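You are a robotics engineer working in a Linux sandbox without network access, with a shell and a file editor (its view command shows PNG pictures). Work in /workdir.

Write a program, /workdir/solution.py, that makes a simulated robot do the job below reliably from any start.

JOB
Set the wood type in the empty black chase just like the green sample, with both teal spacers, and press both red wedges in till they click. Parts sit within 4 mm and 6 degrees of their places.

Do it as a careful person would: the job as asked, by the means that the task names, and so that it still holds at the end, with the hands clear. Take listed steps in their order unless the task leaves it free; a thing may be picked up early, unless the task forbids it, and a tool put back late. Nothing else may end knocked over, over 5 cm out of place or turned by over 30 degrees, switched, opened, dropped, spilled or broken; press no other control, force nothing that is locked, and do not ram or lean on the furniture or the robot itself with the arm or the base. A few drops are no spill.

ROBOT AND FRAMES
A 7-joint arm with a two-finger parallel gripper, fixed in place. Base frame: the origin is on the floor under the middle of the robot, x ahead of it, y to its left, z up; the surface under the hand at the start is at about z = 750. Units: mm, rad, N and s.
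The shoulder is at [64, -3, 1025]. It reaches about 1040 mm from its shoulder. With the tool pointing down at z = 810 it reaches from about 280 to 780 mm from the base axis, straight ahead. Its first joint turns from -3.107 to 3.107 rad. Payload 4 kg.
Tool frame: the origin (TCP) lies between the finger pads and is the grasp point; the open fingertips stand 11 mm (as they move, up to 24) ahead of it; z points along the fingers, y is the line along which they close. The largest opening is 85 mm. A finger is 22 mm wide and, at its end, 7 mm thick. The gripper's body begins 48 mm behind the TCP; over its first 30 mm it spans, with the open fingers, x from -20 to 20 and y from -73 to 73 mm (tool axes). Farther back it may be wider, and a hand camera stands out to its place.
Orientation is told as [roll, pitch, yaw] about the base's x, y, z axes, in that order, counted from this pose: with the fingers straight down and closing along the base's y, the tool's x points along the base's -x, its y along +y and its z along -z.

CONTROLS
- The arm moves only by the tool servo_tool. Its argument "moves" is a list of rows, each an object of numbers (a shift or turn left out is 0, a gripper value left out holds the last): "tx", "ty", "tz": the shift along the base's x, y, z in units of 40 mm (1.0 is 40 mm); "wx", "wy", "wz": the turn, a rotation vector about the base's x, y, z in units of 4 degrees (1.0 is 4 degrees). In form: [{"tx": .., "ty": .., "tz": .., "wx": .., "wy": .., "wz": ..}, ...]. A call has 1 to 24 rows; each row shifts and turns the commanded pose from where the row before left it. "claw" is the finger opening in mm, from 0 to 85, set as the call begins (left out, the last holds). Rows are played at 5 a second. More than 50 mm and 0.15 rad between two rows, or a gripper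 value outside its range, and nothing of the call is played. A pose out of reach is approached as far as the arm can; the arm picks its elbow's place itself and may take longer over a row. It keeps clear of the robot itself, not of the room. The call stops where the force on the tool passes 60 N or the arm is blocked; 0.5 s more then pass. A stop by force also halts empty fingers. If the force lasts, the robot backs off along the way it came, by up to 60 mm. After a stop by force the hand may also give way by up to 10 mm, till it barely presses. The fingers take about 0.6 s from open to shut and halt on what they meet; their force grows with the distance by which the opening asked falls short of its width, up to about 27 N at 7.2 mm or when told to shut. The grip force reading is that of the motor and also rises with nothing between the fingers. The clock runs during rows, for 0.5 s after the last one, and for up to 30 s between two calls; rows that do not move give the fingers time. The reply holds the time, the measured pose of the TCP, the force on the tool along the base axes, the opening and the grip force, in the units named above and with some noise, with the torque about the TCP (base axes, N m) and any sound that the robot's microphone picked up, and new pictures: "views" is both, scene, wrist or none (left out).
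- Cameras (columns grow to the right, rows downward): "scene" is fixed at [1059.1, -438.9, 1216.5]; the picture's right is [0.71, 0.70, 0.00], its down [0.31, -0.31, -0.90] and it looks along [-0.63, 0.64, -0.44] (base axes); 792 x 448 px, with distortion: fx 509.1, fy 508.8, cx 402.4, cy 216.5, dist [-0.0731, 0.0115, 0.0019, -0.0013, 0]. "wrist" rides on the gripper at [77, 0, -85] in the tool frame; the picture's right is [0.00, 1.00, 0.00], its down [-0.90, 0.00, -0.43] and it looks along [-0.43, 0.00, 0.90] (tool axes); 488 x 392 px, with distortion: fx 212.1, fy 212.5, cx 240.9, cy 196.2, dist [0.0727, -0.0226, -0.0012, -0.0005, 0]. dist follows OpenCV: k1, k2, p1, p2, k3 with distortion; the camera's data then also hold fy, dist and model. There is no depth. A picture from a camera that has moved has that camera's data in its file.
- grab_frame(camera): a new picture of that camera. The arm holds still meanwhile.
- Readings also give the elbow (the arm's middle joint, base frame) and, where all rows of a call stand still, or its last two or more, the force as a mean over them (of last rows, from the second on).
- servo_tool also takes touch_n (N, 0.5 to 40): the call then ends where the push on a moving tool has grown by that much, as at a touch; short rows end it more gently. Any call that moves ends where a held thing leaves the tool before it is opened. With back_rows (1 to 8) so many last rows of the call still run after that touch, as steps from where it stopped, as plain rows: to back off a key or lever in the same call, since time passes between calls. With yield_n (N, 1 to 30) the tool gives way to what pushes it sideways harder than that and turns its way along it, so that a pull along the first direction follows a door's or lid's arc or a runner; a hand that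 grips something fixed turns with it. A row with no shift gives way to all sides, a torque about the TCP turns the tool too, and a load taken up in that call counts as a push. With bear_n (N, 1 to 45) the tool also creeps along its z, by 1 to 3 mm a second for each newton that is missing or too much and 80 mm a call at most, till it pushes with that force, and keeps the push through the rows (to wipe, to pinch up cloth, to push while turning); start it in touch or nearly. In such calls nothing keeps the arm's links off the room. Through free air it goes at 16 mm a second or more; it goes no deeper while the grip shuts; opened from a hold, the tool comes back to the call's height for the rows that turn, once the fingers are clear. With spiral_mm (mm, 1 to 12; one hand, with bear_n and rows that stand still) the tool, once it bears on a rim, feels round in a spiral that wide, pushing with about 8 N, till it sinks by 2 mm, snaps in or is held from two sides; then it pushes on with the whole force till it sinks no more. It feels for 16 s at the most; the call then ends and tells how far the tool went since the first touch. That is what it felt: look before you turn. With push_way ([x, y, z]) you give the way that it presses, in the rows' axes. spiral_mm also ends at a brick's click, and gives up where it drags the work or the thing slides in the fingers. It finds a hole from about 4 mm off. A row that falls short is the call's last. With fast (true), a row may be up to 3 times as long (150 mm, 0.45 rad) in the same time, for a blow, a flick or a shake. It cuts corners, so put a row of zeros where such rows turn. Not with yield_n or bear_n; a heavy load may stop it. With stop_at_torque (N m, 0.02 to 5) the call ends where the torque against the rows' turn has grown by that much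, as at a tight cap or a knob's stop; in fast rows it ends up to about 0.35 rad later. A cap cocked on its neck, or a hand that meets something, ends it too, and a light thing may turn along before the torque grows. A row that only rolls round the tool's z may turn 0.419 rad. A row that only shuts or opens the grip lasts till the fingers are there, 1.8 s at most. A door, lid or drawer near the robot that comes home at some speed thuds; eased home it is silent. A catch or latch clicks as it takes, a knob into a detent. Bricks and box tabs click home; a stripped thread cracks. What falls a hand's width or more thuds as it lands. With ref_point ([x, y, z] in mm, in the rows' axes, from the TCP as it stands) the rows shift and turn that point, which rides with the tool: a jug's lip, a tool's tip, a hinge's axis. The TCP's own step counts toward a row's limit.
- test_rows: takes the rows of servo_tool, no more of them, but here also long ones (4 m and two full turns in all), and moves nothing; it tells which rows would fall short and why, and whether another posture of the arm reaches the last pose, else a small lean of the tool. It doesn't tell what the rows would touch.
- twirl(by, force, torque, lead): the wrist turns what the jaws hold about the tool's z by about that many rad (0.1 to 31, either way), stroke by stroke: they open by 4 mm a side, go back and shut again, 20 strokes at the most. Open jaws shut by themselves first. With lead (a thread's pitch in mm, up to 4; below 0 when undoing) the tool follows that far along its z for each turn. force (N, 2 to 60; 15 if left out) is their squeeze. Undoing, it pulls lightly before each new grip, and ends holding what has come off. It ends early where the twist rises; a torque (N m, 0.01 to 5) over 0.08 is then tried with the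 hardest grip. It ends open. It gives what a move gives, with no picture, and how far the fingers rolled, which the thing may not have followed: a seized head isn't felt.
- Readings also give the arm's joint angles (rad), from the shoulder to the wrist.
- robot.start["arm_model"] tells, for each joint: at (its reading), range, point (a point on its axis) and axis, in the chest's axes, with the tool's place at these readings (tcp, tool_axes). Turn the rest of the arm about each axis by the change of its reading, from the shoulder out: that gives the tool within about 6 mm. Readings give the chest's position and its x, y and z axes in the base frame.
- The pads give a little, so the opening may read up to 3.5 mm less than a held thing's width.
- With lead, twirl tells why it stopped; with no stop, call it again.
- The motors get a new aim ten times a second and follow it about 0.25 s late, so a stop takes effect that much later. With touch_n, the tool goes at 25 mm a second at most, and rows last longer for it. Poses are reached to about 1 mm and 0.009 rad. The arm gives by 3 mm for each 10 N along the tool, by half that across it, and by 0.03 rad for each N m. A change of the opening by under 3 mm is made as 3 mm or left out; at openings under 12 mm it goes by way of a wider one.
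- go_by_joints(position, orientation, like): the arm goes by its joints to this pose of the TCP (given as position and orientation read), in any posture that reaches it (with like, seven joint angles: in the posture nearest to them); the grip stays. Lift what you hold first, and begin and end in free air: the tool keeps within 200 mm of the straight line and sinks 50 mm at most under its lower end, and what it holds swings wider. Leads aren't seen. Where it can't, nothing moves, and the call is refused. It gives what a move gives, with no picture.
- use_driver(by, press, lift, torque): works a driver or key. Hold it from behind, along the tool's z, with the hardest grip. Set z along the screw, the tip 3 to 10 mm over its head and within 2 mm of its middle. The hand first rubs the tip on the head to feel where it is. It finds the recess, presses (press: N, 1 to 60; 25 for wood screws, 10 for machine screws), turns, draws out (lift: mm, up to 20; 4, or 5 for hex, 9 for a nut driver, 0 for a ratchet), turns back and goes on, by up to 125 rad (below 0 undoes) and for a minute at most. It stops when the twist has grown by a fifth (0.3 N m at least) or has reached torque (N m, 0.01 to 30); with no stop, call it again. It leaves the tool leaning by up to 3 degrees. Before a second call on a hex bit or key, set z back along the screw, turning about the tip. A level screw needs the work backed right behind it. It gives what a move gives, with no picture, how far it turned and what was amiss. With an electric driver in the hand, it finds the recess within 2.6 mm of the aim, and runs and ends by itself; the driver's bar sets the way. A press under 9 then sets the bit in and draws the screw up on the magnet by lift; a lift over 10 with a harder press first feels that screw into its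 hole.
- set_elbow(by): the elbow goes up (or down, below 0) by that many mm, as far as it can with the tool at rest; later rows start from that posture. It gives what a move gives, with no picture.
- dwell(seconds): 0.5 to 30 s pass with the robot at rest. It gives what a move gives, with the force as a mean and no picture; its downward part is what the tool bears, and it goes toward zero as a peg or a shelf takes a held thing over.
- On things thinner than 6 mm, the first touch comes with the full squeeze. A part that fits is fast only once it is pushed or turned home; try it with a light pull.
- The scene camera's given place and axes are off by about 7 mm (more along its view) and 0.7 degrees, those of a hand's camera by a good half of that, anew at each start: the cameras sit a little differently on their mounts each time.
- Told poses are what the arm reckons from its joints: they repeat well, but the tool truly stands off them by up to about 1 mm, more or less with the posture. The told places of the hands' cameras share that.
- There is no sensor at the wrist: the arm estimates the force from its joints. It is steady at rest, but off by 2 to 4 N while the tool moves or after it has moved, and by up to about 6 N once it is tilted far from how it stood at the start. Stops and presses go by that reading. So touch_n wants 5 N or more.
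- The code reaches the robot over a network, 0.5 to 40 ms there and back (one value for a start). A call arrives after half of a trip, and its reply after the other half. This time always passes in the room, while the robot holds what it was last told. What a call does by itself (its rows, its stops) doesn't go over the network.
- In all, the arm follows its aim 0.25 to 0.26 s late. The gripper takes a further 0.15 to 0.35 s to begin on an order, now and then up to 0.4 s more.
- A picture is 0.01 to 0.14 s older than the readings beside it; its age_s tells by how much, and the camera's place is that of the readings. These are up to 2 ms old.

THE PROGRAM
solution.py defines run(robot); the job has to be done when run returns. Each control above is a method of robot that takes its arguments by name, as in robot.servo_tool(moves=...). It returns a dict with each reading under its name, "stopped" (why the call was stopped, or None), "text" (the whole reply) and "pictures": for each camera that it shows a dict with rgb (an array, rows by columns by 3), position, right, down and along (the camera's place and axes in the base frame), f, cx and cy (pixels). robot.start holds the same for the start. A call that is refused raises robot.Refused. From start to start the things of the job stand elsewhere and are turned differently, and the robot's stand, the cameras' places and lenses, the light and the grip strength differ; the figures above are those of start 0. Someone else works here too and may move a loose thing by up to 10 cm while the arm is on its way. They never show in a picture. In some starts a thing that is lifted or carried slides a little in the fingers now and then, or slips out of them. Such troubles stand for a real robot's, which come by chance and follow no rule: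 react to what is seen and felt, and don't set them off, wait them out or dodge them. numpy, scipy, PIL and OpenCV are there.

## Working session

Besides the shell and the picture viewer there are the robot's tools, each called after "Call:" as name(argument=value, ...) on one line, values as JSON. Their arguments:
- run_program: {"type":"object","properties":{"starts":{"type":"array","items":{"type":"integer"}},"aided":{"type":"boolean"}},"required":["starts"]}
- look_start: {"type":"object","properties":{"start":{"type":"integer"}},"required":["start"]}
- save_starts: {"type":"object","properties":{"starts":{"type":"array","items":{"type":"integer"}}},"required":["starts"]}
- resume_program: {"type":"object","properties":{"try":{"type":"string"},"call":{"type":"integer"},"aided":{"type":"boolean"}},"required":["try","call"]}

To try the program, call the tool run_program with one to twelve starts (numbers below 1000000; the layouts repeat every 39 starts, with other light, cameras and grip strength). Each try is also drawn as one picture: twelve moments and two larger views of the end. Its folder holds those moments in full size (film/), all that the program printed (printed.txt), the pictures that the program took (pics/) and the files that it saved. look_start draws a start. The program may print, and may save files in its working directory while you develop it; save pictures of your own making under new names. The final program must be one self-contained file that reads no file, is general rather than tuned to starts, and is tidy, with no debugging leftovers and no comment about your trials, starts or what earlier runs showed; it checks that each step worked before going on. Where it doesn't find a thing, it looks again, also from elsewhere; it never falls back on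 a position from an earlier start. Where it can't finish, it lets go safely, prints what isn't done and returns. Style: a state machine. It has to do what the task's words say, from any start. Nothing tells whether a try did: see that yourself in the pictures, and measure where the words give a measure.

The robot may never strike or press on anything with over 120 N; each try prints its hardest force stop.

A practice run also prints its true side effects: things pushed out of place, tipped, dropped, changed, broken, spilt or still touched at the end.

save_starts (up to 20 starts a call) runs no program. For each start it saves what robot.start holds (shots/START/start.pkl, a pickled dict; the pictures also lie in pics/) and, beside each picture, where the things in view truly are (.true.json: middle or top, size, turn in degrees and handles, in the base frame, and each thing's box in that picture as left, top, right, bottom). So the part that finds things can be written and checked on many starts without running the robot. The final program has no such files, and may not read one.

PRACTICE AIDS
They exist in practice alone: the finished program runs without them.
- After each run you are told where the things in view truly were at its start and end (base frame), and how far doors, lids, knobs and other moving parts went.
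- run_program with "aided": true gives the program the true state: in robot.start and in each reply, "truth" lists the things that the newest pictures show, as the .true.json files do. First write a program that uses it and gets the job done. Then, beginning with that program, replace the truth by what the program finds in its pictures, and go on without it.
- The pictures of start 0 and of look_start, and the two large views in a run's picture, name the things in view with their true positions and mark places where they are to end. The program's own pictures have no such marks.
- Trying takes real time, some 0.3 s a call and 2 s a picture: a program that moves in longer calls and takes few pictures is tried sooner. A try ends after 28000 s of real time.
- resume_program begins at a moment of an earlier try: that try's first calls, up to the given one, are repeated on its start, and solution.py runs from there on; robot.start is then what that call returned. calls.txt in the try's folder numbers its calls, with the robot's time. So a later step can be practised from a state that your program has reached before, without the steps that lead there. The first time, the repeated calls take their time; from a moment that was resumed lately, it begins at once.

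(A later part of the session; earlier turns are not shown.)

View /workdir/tmp/m0.png

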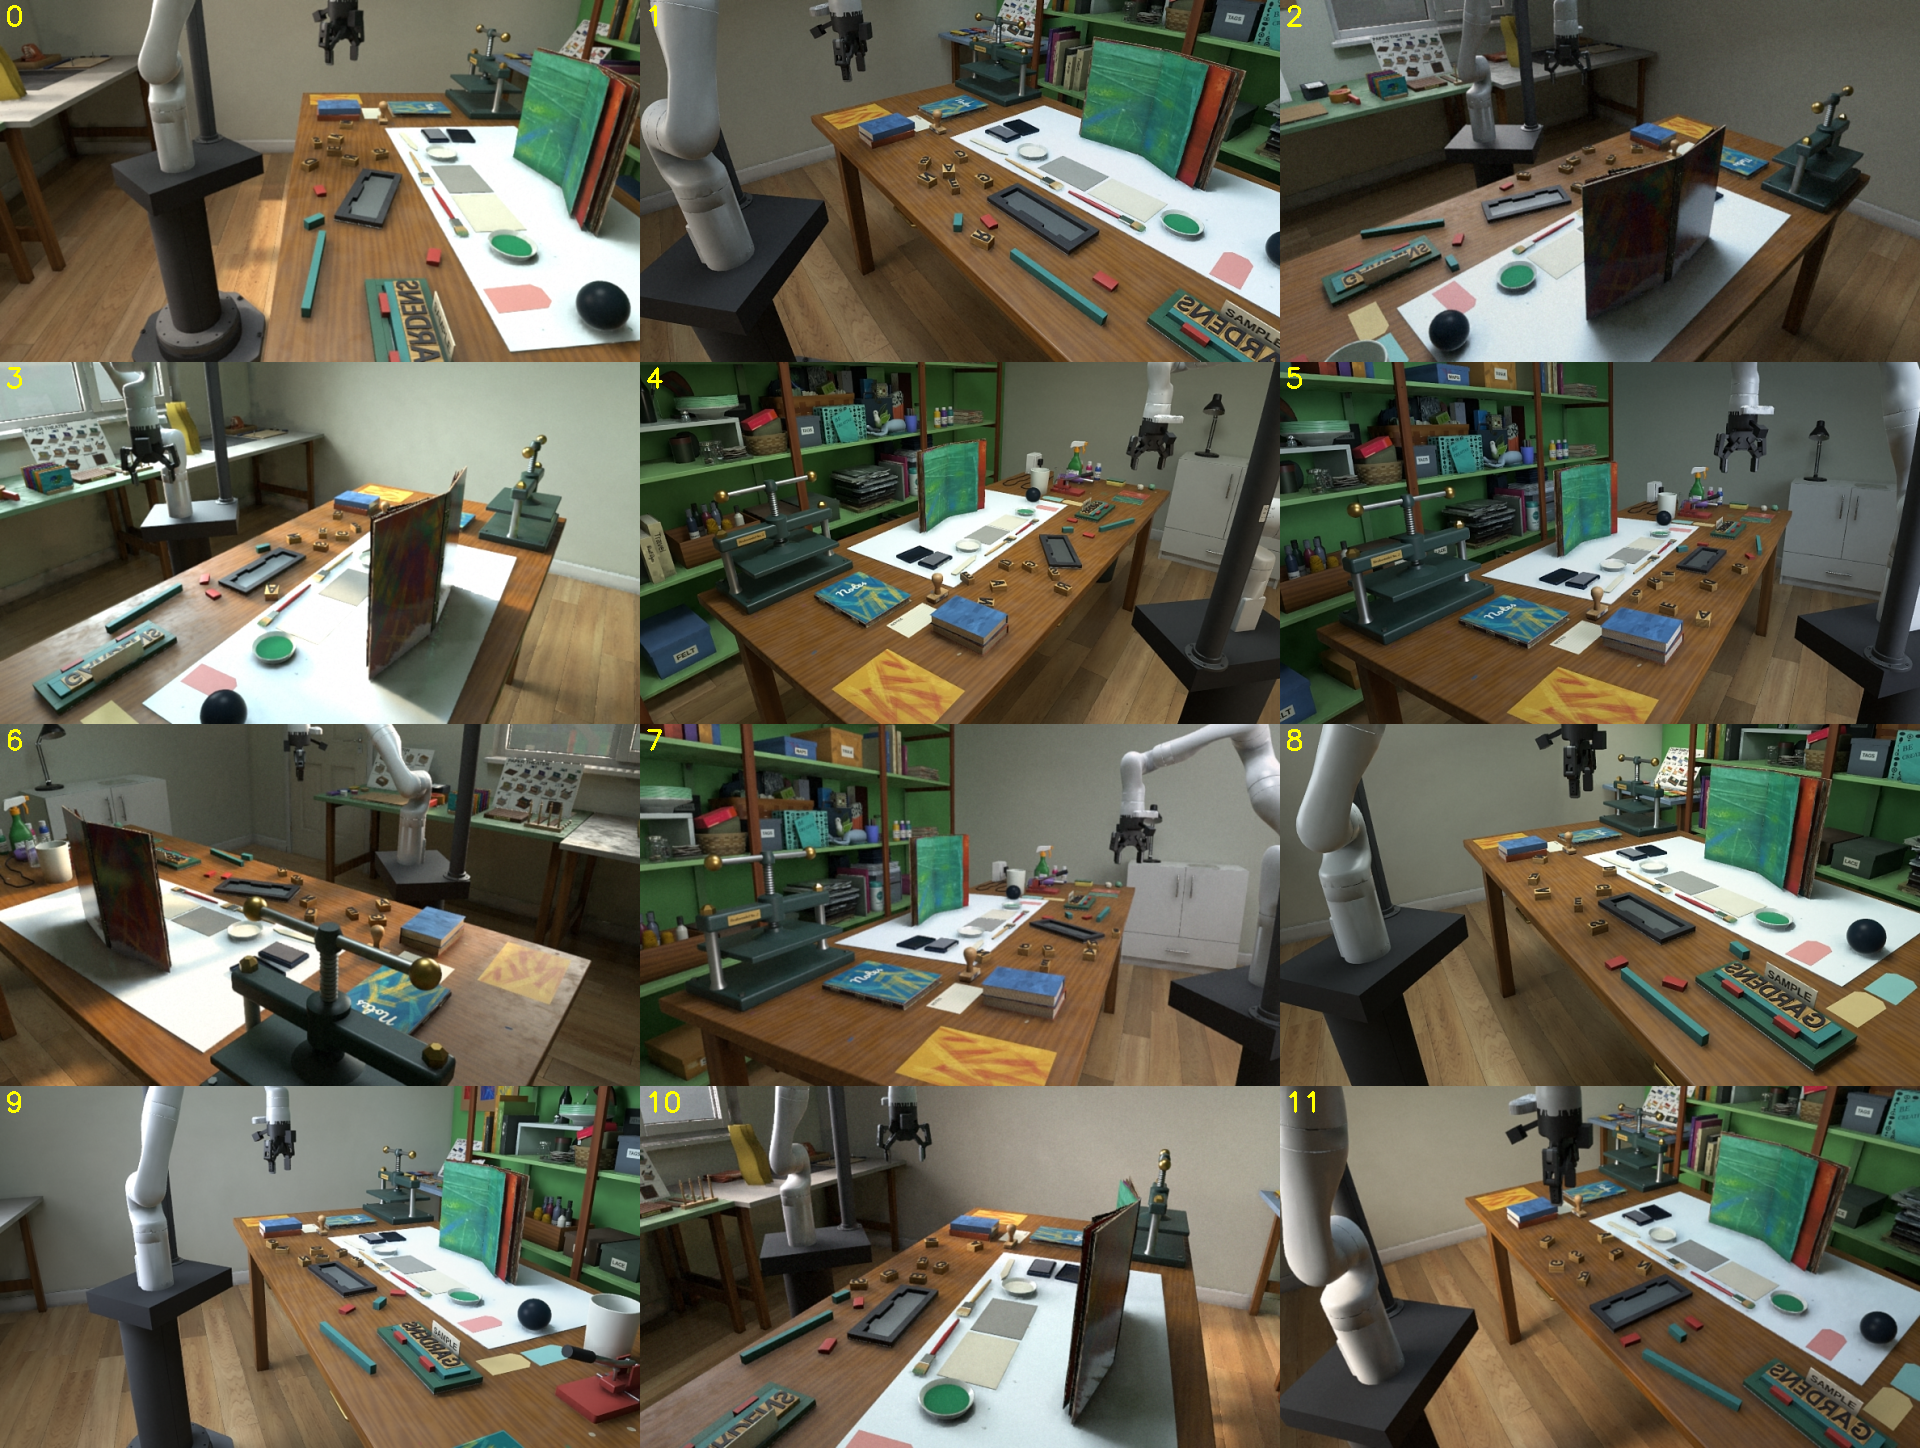

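View /workdir/tmp/m1.png

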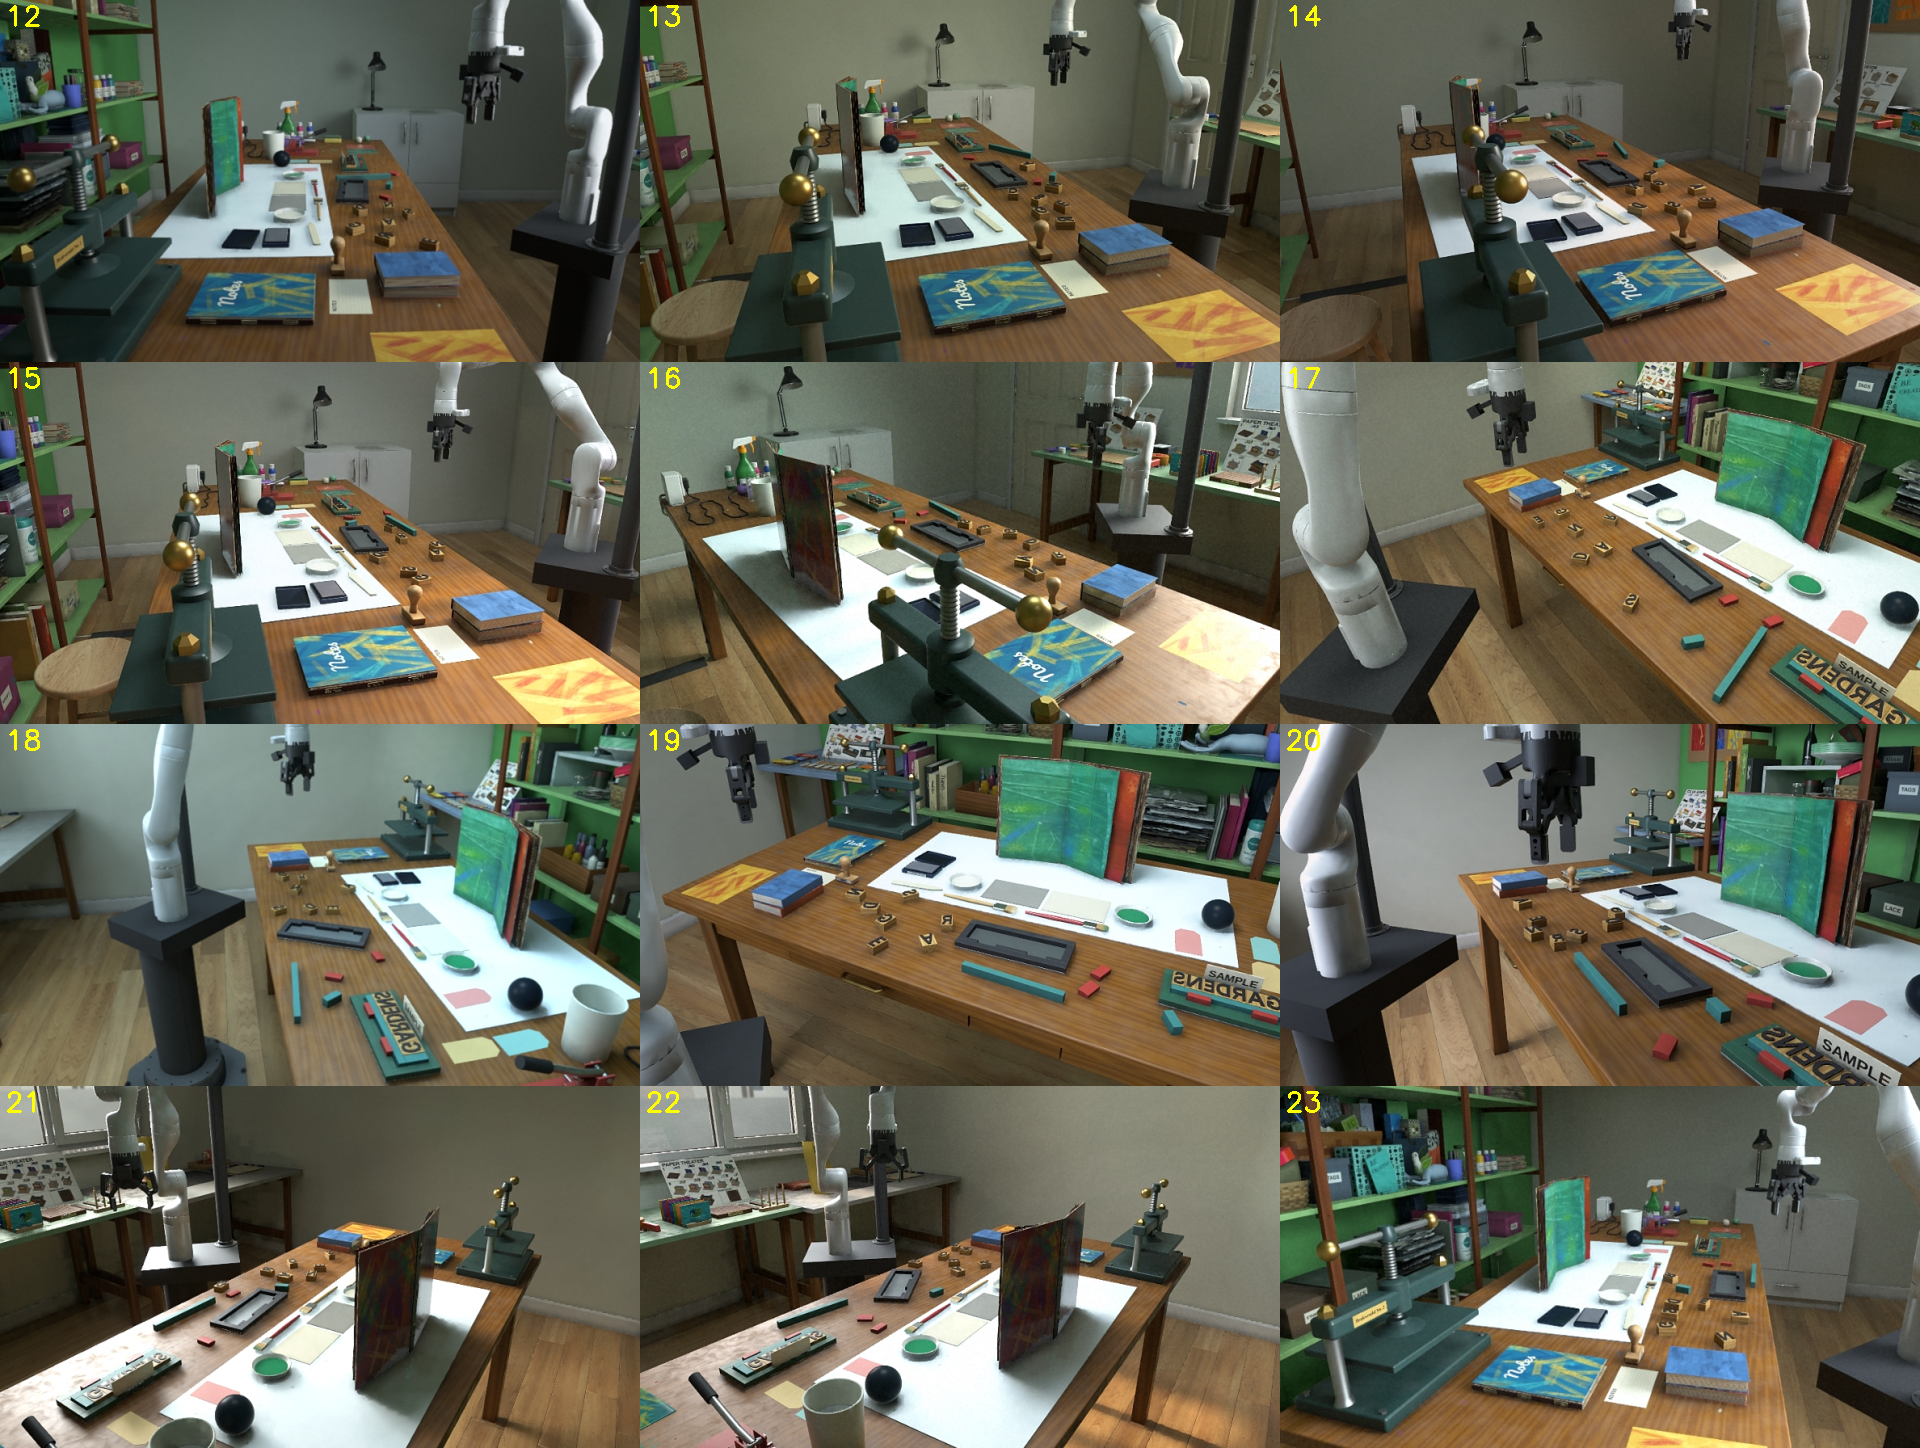

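View /workdir/tmp/m2.png

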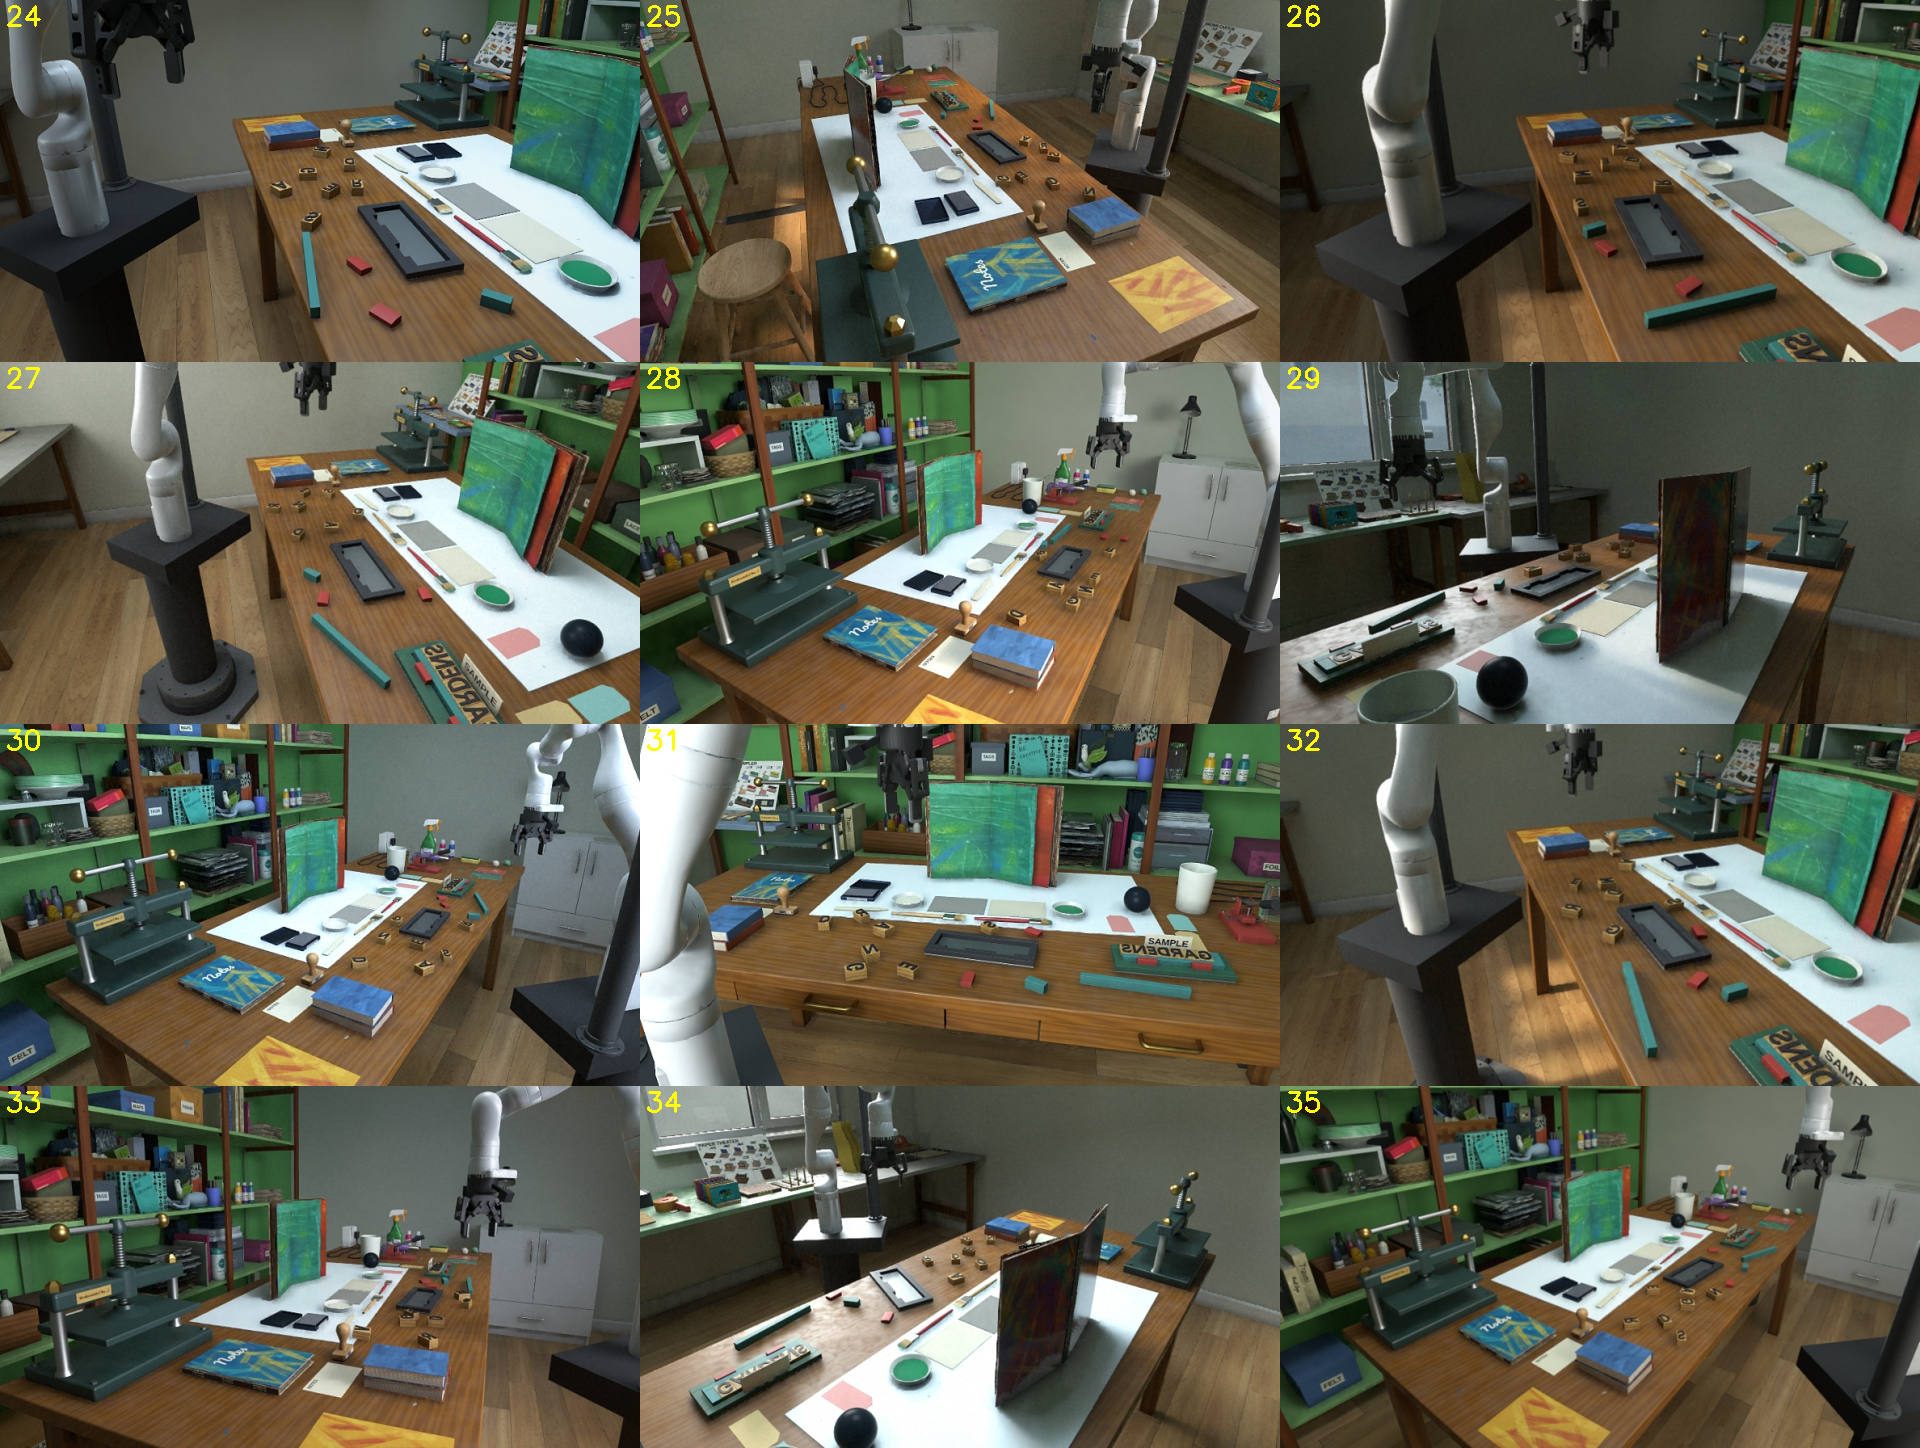

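```bash
cd /workdir; python3 - <<'E'
import cv2,numpy as np
a=cv2.imread('shots/8/pics/000_scene.png')[260:448,480:740]
b=cv2.imread('shots/20/pics/000_scene.png')
cv2.imwrite('tmp/a.png',cv2.resize(a,None,fx=5,fy=5,interpolation=cv2.INTER_CUBIC))
cv2.imwrite('tmp/b.png',cv2.resize(b,None,fx=2,fy=2,interpolation=cv2.INTER_CUBIC))
E
grep -l sample shots/*/pics/*.true.json; python3 -c "
import json
for t in json.load(open('/workdir/shots/20/pics/000_wrist.true.json'))['things']+json.load(open('/workdir/shots/20/pics/000_scene.true.json'))['things']: print(t)"
```

```text
shots/20/pics/000_scene.true.json
shots/20/pics/000_wrist.true.json
shots/29/pics/000_scene.true.json
shots/29/pics/000_wrist.true.json
shots/30/pics/000_scene.true.json
shots/30/pics/000_wrist.true.json
shots/36/pics/000_scene.true.json
shots/36/pics/000_wrist.true.json
{'name': 'black chase', 'centre': [644.0, 152.0, 758.0], 'size': [242.0, 102.0, 17.0], 'yaw': -50.0, 'tilt': 0, 'foot_top_z': [750.0, 767.0], 'box': [273, 139, 437, 266]}
{'name': 'letter d block', 'centre': [513.0, 342.0, 762.0], 'size': [28.0, 42.0, 23.0], 'yaw': -47.0, 'tilt': 0, 'foot_top_z': [750.0, 773.0], 'box': [482, 118, 491, 142]}
{'name': 'letter g block', 'centre': [499.0, 420.0, 762.0], 'size': [29.0, 42.0, 23.0], 'yaw': -137.0, 'tilt': 0, 'foot_top_z': [750.0, 773.0]}
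{'name': 'letter s block', 'centre': [458.0, 252.0, 762.0], 'size': [24.0, 42.0, 23.0], 'yaw': 72.0, 'tilt': 0, 'foot_top_z': [750.0, 773.0], 'box': [431, 64, 484, 106]}
{'name': 'letter a block', 'centre': [229.0, 424.0, 762.0], 'size': [32.0, 42.0, 23.0], 'yaw': -32.0, 'tilt': 0, 'foot_top_z': [750.0, 773.0]}
{'name': 'letter n block', 'centre': [359.0, 235.0, 762.0], 'size': [30.0, 42.0, 23.0], 'yaw': -129.0, 'tilt': 0, 'foot_top_z': [750.0, 773.0], 'box': [446, -6, 492, 20]}
{'name': 'letter e block', 'centre': [334.0, 304.0, 762.0], 'size': [21.0, 42.0, 23.0], 'yaw': -35.0, 'tilt': 0, 'foot_top_z': [750.0, 773.0]}
{'name': 'letter r block', 'centre': [432.0, 205.0, 762.0], 'size': [26.0, 42.0, 23.0], 'yaw': 37.0, 'tilt': 0, 'foot_top_z': [750.0, 773.0], 'box': [401, 40, 455, 86]}
{'name': 'spacing block', 'centre': [772.0, 36.0, 760.0], 'size': [18.0, 42.0, 20.0], 'yaw': 35.0, 'tilt': 0, 'foot_top_z': [750.0, 770.0], 'box': [264, 255, 288, 277]}
{'name': 'spacing stick', 'centre': [566.0, 74.0, 760.0], 'size': [209.0, 14.0, 20.0], 'yaw': 131.0, 'tilt': 0, 'foot_top_z': [750.0, 770.0], 'box': [254, 115, 377, 210]}
{'name': 'red wedge', 'centre': [836.0, 93.0, 756.0], 'size': [40.0, 12.0, 23.0], 'yaw': -9.0, 'tilt': 90, 'foot_top_z': [750.0, 762.0], 'box': [292, 278, 309, 297]}
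{'name': 'red wedge', 'centre': [710.0, -70.0, 756.0], 'size': [40.0, 12.0, 23.0], 'yaw': -98.0, 'tilt': 90, 'foot_top_z': [750.0, 762.0], 'box': [211, 231, 233, 246]}
{'name': 'red flat brush', 'centre': [760.0, 251.0, 758.0], 'size': [200.0, 24.0, 10.0], 'yaw': -41.0, 'tilt': 0, 'foot_top_z': [753.0, 763.0], 'box': [369, 227, 440, 277]}
{'name': 'green sample chase', 'centre': [903.0, -108.0, 776.0], 'size': [242.0, 102.0, 53.0], 'yaw': -45.0, 'tilt': 0, 'foot_top_z': [750.0, 803.0], 'box': [156, 266, 264, 352]}
{'name': 'black chase', 'centre': [644.0, 152.0, 758.0], 'size': [242.0, 102.0, 17.0], 'yaw': -50.0, 'tilt': 0, 'foot_top_z': [750.0, 767.0], 'box': [397, 263, 536, 353]}
{'name': 'letter d block', 'centre': [513.0, 342.0, 762.0], 'size': [28.0, 42.0, 23.0], 'yaw': -47.0, 'tilt': 0, 'foot_top_z': [750.0, 773.0], 'box': [399, 240, 424, 258]}
{'name': 'letter g block', 'centre': [499.0, 420.0, 762.0], 'size': [29.0, 42.0, 23.0], 'yaw': -137.0, 'tilt': 0, 'foot_top_z': [750.0, 773.0], 'box': [406, 227, 427, 243]}
{'name': 'letter s block', 'centre': [458.0, 252.0, 762.0], 'size': [24.0, 42.0, 23.0], 'yaw': 72.0, 'tilt': 0, 'foot_top_z': [750.0, 773.0], 'box': [355, 253, 381, 273]}
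{'name': 'letter a block', 'centre': [229.0, 424.0, 762.0], 'size': [32.0, 42.0, 23.0], 'yaw': -32.0, 'tilt': 0, 'foot_top_z': [750.0, 773.0], 'box': [288, 216, 312, 232]}
{'name': 'letter n block', 'centre': [359.0, 235.0, 762.0], 'size': [30.0, 42.0, 23.0], 'yaw': -129.0, 'tilt': 0, 'foot_top_z': [750.0, 773.0], 'box': [301, 249, 327, 270]}
{'name': 'letter e block', 'centre': [334.0, 304.0, 762.0], 'size': [21.0, 42.0, 23.0], 'yaw': -35.0, 'tilt': 0, 'foot_top_z': [750.0, 773.0], 'box': [306, 237, 331, 253]}
{'name': 'letter r block', 'centre': [432.0, 205.0, 762.0], 'size': [26.0, 42.0, 23.0], 'yaw': 37.0, 'tilt': 0, 'foot_top_z': [750.0, 773.0], 'box': [334, 260, 355, 282]}
{'name': 'spacing block', 'centre': [772.0, 36.0, 760.0], 'size': [18.0, 42.0, 20.0], 'yaw': 35.0, 'tilt': 0, 'foot_top_z': [750.0, 770.0], 'box': [526, 337, 559, 371]}
{'name': 'spacing stick', 'centre': [566.0, 74.0, 760.0], 'size': [209.0, 14.0, 20.0], 'yaw': 131.0, 'tilt': 0, 'foot_top_z': [750.0, 770.0], 'box': [364, 282, 430, 361]}
{'name': 'red wedge', 'centre': [836.0, 93.0, 756.0], 'size': [40.0, 12.0, 23.0], 'yaw': -9.0, 'tilt': 90, 'foot_top_z': [750.0, 762.0], 'box': [577, 331, 611, 353]}
{'name': 'red wedge', 'centre': [710.0, -70.0, 756.0], 'size': [40.0, 12.0, 23.0], 'yaw': -98.0, 'tilt': 90, 'foot_top_z': [750.0, 762.0], 'box': [461, 382, 492, 417]}
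{'name': 'red flat brush', 'centre': [760.0, 251.0, 758.0], 'size': [200.0, 24.0, 10.0], 'yaw': -41.0, 'tilt': 0, 'foot_top_z': [753.0, 763.0], 'box': [498, 263, 595, 311]}
{'name': 'green sample chase', 'centre': [903.0, -108.0, 776.0], 'size': [242.0, 102.0, 53.0], 'yaw': -45.0, 'tilt': 0, 'foot_top_z': [750.0, 803.0], 'box': [544, 366, 772, 459]}
```

View /workdir/tmp/a.png

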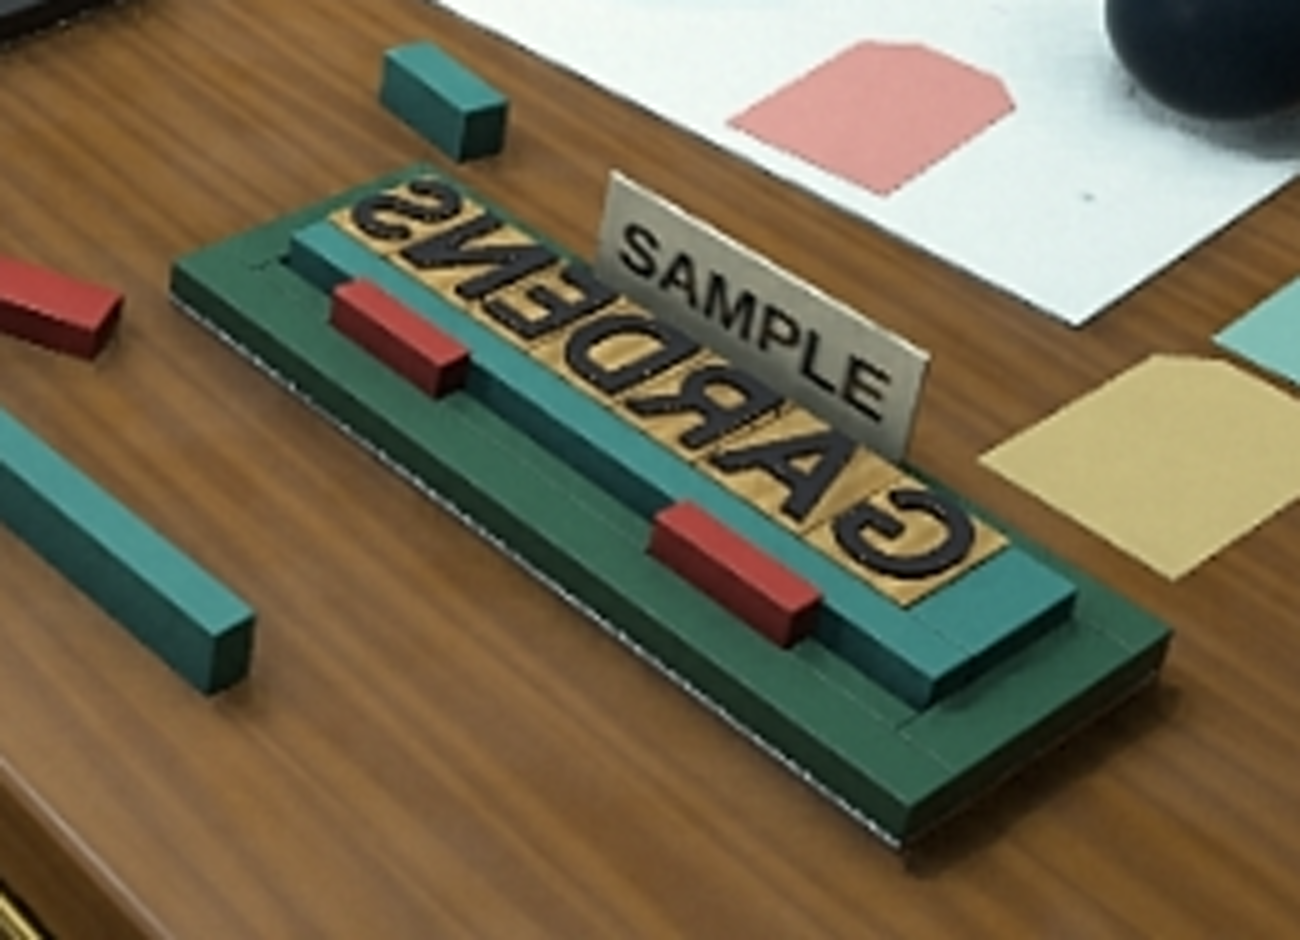

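```bash
cd /workdir; cat > devlib.py <<'E'
import numpy as np, pickle, math
from scipy.spatial.transform import Rotation as Rot
R0=np.diag([-1.,1,-1])
def rpy2R(o): return Rot.from_euler('xyz',o).as_matrix()@R0
def Rz(a): return Rot.from_rotvec([0,0,a]).as_matrix()
def tool(yaw,tilt=0):
    # tilt>0: camera side goes up
    return Rz(yaw)@Rot.from_rotvec([0,tilt,0]).as_matrix()@R0
class Arm:
    def __init__(s,robot):
        s.r=robot; s.take(robot.start); s.log=[]
    def take(s,rep):
        s.rep=rep; s.p=np.array(rep['position'],float); s.R=rpy2R(rep['orientation']); s.q=np.array(rep['joint angles'])
        return rep
    def rows(s,p,R,step=45,rstep=0.14,turn=None):
        d=np.array(p,float)-s.p
        w=Rot.from_matrix(R@s.R.T).as_rotvec()
        n=max(1,int(np.ceil(max(np.linalg.norm(d)/step,np.linalg.norm(w)/rstep))))
        return [dict(zip(('tx','ty','tz','wx','wy','wz'),map(float,np.r_[d/n/40,w/n/np.radians(4)]))) for i in range(n)]
    def go(s,p,R,step=45,rstep=0.14,**k):
        rows=s.rows(p,R,step,rstep)
        while rows:
            rep=s.take(s.r.servo_tool(moves=rows[:24],**k)); rows=rows[24:]
            if rep['stopped']: print('STOP',rep['stopped']); break
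        print('go',np.round(p,1),'->',s.p,'err',np.round(s.p-p,2),np.round(Rot.from_matrix(s.R@R.T).as_rotvec(),4),'q',s.q,'F',rep['contact_force'],'t',rep['time'])
        return rep
    def snap(s,cam='wrist'):
        rep=s.r.grab_frame(camera=cam)
        s.log.append(rep); return rep
    def save(s,name='log.pkl'): pickle.dump(s.log,open(name,'wb'))
E
cat > solution.py <<'E'
import sys,os
sys.path.insert(0,'/workdir')
print(os.getcwd(), os.listdir('.'))
from devlib import *
def run(robot):
    a=Arm(robot)
    T=robot.start['truth']
    print(T)
    ch=np.array([566,219,760.]); cy=np.radians(-65)
    def view(t,yaw,dist,tilt=0):
        R=tool(yaw,tilt)
        cam=np.array([77,0,-85.]); ax=np.array([-0.43,0,0.903]); dn=np.array([-0.903,0,-0.43])
        d=ax-0.25*dn; d/=np.linalg.norm(d)
        p=np.array(t)-R@(cam+d*dist)
        rep=a.go(p,R); r=a.snap(); return r
    r=view(ch,cy+np.pi/2-0.3,220)
    print(r['text']); print(r.keys())
    view(ch,cy,170)
    view(ch,cy-np.pi/2,170)
    view(ch+Rz(cy)@[55,-25,0],cy-np.pi/2,135)
    w=np.array([464,154,756.]); wy=np.radians(149-180)
    view(w,wy,140,-0.3)
    view(w,wy,140,0)
    view(w,wy-np.pi/2,140,0)
    view(w,wy-np.pi/2,140,-0.3)
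    view(w,wy-np.pi,140,-0.3)
    view([333,343,770],wy-np.pi,200,0)
    view([333,343,770],wy-np.pi/2,140,0)
    a.snap('scene')
    a.go([500,0,950],tool(-1.0))
    view([880,-80,770],-0.3,260,-0.3)
    a.snap('scene')
    a.save()
E
```

```text
(no output)
```

Call:
run_program(starts=[0], aided=true)

```text
start 0: the program ran to its end; ended at 34 s after 27 calls; force stops 0; side effects: none; picture: runs/004_start0/film.png
truly, at the start (base frame, mm): black chase middle [566.0, 219.0, 758.0], turned -65.0 degrees; letter d block middle [348.0, 232.0, 762.0], turned 7.0 degrees; letter g block middle [437.0, 419.0, 762.0], turned -22.0 degrees; letter s block middle [250.0, 353.0, 762.0], turned -121.0 degrees; letter a block middle [269.0, 417.0, 762.0], turned 111.0 degrees; letter n block middle [204.0, 538.0, 762.0], turned 126.0 degrees; letter e block middle [333.0, 343.0, 762.0], turned -50.0 degrees; letter r block middle [406.0, 327.0, 762.0], turned 109.0 degrees; spacing block middle [554.0, 47.0, 760.0], turned 173.0 degrees; spacing stick middle [663.0, -56.0, 760.0], turned -52.0 degrees; red wedge middle [464.0, 154.0, 756.0], turned 149.0 degrees; red wedge middle [791.0, 121.0, 756.0], turned 115.0 degrees; wooden paste brush middle [558.0, 431.0, 758.0], turned -43.0 degrees; bone folder middle [431.0, 573.0, 756.0], turned -37.0 degrees; paste dish middle [558.0, 545.0, 762.0], turned -45.0 degrees; rubber stamp middle [254.0, 672.0, 789.0], turned -45.0 degrees
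truly, at the end (base frame, mm): black chase middle [566.0, 219.0, 758.0], turned -65.0 degrees; letter d block middle [348.0, 232.0, 762.0], turned 7.0 degrees; letter s block middle [250.0, 353.0, 762.0], turned -121.0 degrees; letter a block middle [269.0, 417.0, 762.0], turned 111.0 degrees; letter n block middle [204.0, 538.0, 762.0], turned 126.0 degrees; letter e block middle [333.0, 343.0, 762.0], turned -50.0 degrees; letter r block middle [406.0, 327.0, 762.0], turned 109.0 degrees; spacing block middle [554.0, 47.0, 760.0], turned 173.0 degrees; spacing stick middle [663.0, -56.0, 760.0], turned -52.0 degrees; red wedge middle [464.0, 154.0, 756.0], turned 149.0 degrees; red wedge middle [791.0, 121.0, 756.0], turned 115.0 degrees; green sample chase middle [868.0, -72.0, 776.0], turned -45.0 degrees; beige card tag middle [1018.0, -28.0, 750.0], turned -45.0 degrees; pink card tag middle [947.0, 128.0, 753.0], turned -39.0 degrees; punch lever middle [1157.0, -115.0, 844.0], turned to -0.0 degrees (shut 0.0, open 13.0); teal card tag middle [1096.0, 47.0, 750.0], turned -42.0 degrees
truly, parts that move: punch lever turns from 0 (shut) to 13 (open) degrees: -0 at the start, -0 to -0 on the way, -0 at the end
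70.0]}, {'name': 'rubber stamp', 'centre': [254.0, 672.0, 789.0], 'size': [62.0, 32.0, 78.0], 'yaw': -45.0, 'tilt': 0, 'foot_top_z': [750.0, 828.0], 'handles': [[254.0, 672.0, 811.0]]}]
go [599.1 223.5 890.6] -> [599.2 224.3 891.5] err [0.1  0.76 0.86] [-0.002  -0.0003 -0.0033] q [ 0.398  0.777  0.01   1.199 -0.005  1.166  2.885] F [-0.6, 0.9, -0.2] t 2.7
taken
dict_keys(['stopped', 'text', 'taken', 'truth', 'pictures'])
go [584.3 179.7 841.6] -> [584.7 178.4 841.2] err [ 0.39 -1.34 -0.43] [0.     0.     0.0085] q [ 0.508  0.784  0.328  1.401 -0.272  1.002  1.894] F [-0.7, 0.6, 1.5] t 6.0
go [526.7 200.7 841.6] -> [526.6 201.4 841.4] err [-0.14  0.71 -0.23] [-0.0027  0.001  -0.0067] q [ 0.838  0.773  0.731  1.595 -0.583  1.004  0.503] F [-0.3, 1.0, 1.5] t 9.0
go [521.  137.3 807.3] -> [521.1 137.3 806.4] err [ 0.06 -0.05 -0.92] [ 0.0013 -0.0027  0.0063] q [ 0.726  0.782  0.705  1.73  -0.641  0.871  0.707] F [-1.6, 1.6, 0.8] t 9.9
go [491.1 137.7 820.5] -> [490.8 137.3 822.1] err [-0.31 -0.41  1.65] [-0.0017  0.0045 -0.0011] q [0.723 0.578 0.344 2.002 0.154 0.431 2.019] F [0.5, 0.0, -0.2] t 13.7
go [506.2 128.6 808.2] -> [505.8 128.9 808.2] err [-0.43  0.27 -0.02] [ 0.0015 -0.0033  0.0001] q [ 0.321  0.661  0.065  1.773 -0.063  0.705  2.379] F [-0.2, 0.5, 0.1] t 14.8
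go [438.6 111.8 808.2] -> [438.8 111.9 807.8] err [ 0.17  0.13 -0.42] [ 0.0016  0.0026 -0.0052] q [ 0.621  0.593  0.478  2.018 -0.45   0.637  1.182] F [-0.4, 0.9, 0.7] t 17.8
go [447.7 126.9 820.5] -> [447.6 127.  820.5] err [-0.11  0.11  0.05] [-0.0006 -0.003   0.0027] q [ 0.845  0.763  0.642  1.73  -0.269  1.011  0.904] F [-1.2, 1.3, 0.5] t 19.0
go [436.9 170.3 820.5] -> [437.4 170.  820.2] err [ 0.51 -0.29 -0.25] [-0.0027 -0.0007 -0.001 ] q [ 0.791  0.82   0.859  1.763 -0.806  1.223 -0.124] F [-1.5, 1.1, 0.6] t 21.9
go [301.  362.2 881. ] -> [301.4 361.4 880.6] err [ 0.44 -0.85 -0.44] [0.0015 0.0026 0.0055] q [ 1.66   0.688  1.073  1.824 -0.695  1.063 -0.85 ] F [0.1, 0.5, 0.3] t 24.4
go [307.6 300.8 822.2] -> [307.  300.1 821.9] err [-0.63 -0.67 -0.32] [-0.0007  0.0027 -0.0052] q [ 1.299  0.571  0.59   2.03  -0.496  0.686  0.637] F [-0.7, 0.1, 0.8] t 27.4
go [500   0 950] -> [499.5   2.  949.7] err [-0.5  2.  -0.3] [-0.0022  0.0034  0.    ] q [ 0.316  0.421  0.447  1.686 -0.199  1.086  2.332] F [-1.0, 0.6, 0.9] t 30.6
go [855.3 -72.4 939.8] -> [853.  -73.  939.3] err [-2.31 -0.64 -0.49] [ 0.0043 -0.0087  0.0001] q [-0.059  1.258  0.414  0.044 -0.347  1.543  2.927] F [-1.0, 1.0, -0.1] t 34.4
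```

```bash
cd /workdir; ls runs/004_start0 runs/004_start0/pics; head -c 600 runs/004_start0/printed.txt; cat runs/004_start0/calls.txt | cut -c1-200 | head; cat > tmp/grid.py <<'E'
import sys,cv2,numpy as np
out=sys.argv[1]; sc=float(sys.argv[2]); nc=int(sys.argv[3]); fs=sys.argv[4:]
ims=[]
for f in fs:
    im=cv2.imread(f); im=cv2.resize(im,None,fx=sc,fy=sc,interpolation=cv2.INTER_CUBIC if sc>1 else cv2.INTER_AREA)
    cv2.putText(im,f.split('/')[-1][:-4],(5,18),0,0.6,(0,255,255),2); ims.append(im)
H=max(i.shape[0] for i in ims);W=max(i.shape[1] for i in ims)
ims=[np.pad(i,((0,H-i.shape[0]),(0,W-i.shape[1]),(0,0))) for i in ims]
while len(ims)%nc: ims.append(np.zeros_like(ims[0]))
cv2.imwrite(out,np.vstack([np.hstack(ims[i:i+nc]) for i in range(0,len(ims),nc)]))
E
P=(runs/004_start0/pics/*wrist.png); python3 tmp/grid.py tmp/a.png 2 2 ${P[@]:1:4}; python3 tmp/grid.py tmp/b.png 2 2 ${P[@]:5:4};  python3 tmp/grid.py tmp/c.png 2 2 ${P[@]:9:4}
```

```text
runs/004_start0:
calls.txt
film
film.png
log.pkl
pics
printed.txt
solution.py

runs/004_start0/pics:
000_scene.json
000_scene.png
000_wrist.json
000_wrist.png
002_wrist.json
002_wrist.png
005_wrist.json
005_wrist.png
007_wrist.json
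007_wrist.png
009_wrist.json
009_wrist.png
012_wrist.json
012_wrist.png
014_wrist.json
014_wrist.png
016_wrist.json
016_wrist.png
019_wrist.json
019_wrist.png
021_wrist.json
021_wrist.png
024_wrist.json
024_wrist.png
026_wrist.json
026_wrist.png
027_scene.json
027_scene.png
031_wrist.json
031_wrist.png
032_scene.json
032_scene.png
/workdir/runs/004_start0 ['.link', 'solution.py', 'printed.txt', 'pics']
[{'name': 'black chase', 'centre': [566.0, 219.0, 758.0], 'size': [242.0, 102.0, 17.0], 'yaw': -65.0, 'tilt': 0, 'foot_top_z': [750.0, 767.0]}, {'name': 'letter d block', 'centre': [348.0, 232.0, 762.0], 'size': [28.0, 42.0, 23.0], 'yaw': 7.0, 'tilt': 0, 'foot_top_z': [750.0, 773.0]}, {'name': 'letter g block', 'centre': [437.0, 419.0, 762.0], 'size': [29.0, 42.0, 23.0], 'yaw': -22.0, 'tilt': 0, 'foot_top_z': [750.0, 773.0]}, {'name': 'letter s block', 'centre': [250.0, 353.0, 762.0], 'size': [24.0, 42.0, 23.0], 'yaw': -11 2.7 s servo_tool
2 2.7 s grab_frame
3 6.0 s servo_tool
4 6.0 s grab_frame
5 9.0 s servo_tool
6 9.0 s grab_frame
7 9.9 s servo_tool
8 9.9 s grab_frame
9 13.7 s servo_tool
10 13.7 s grab_frame
```

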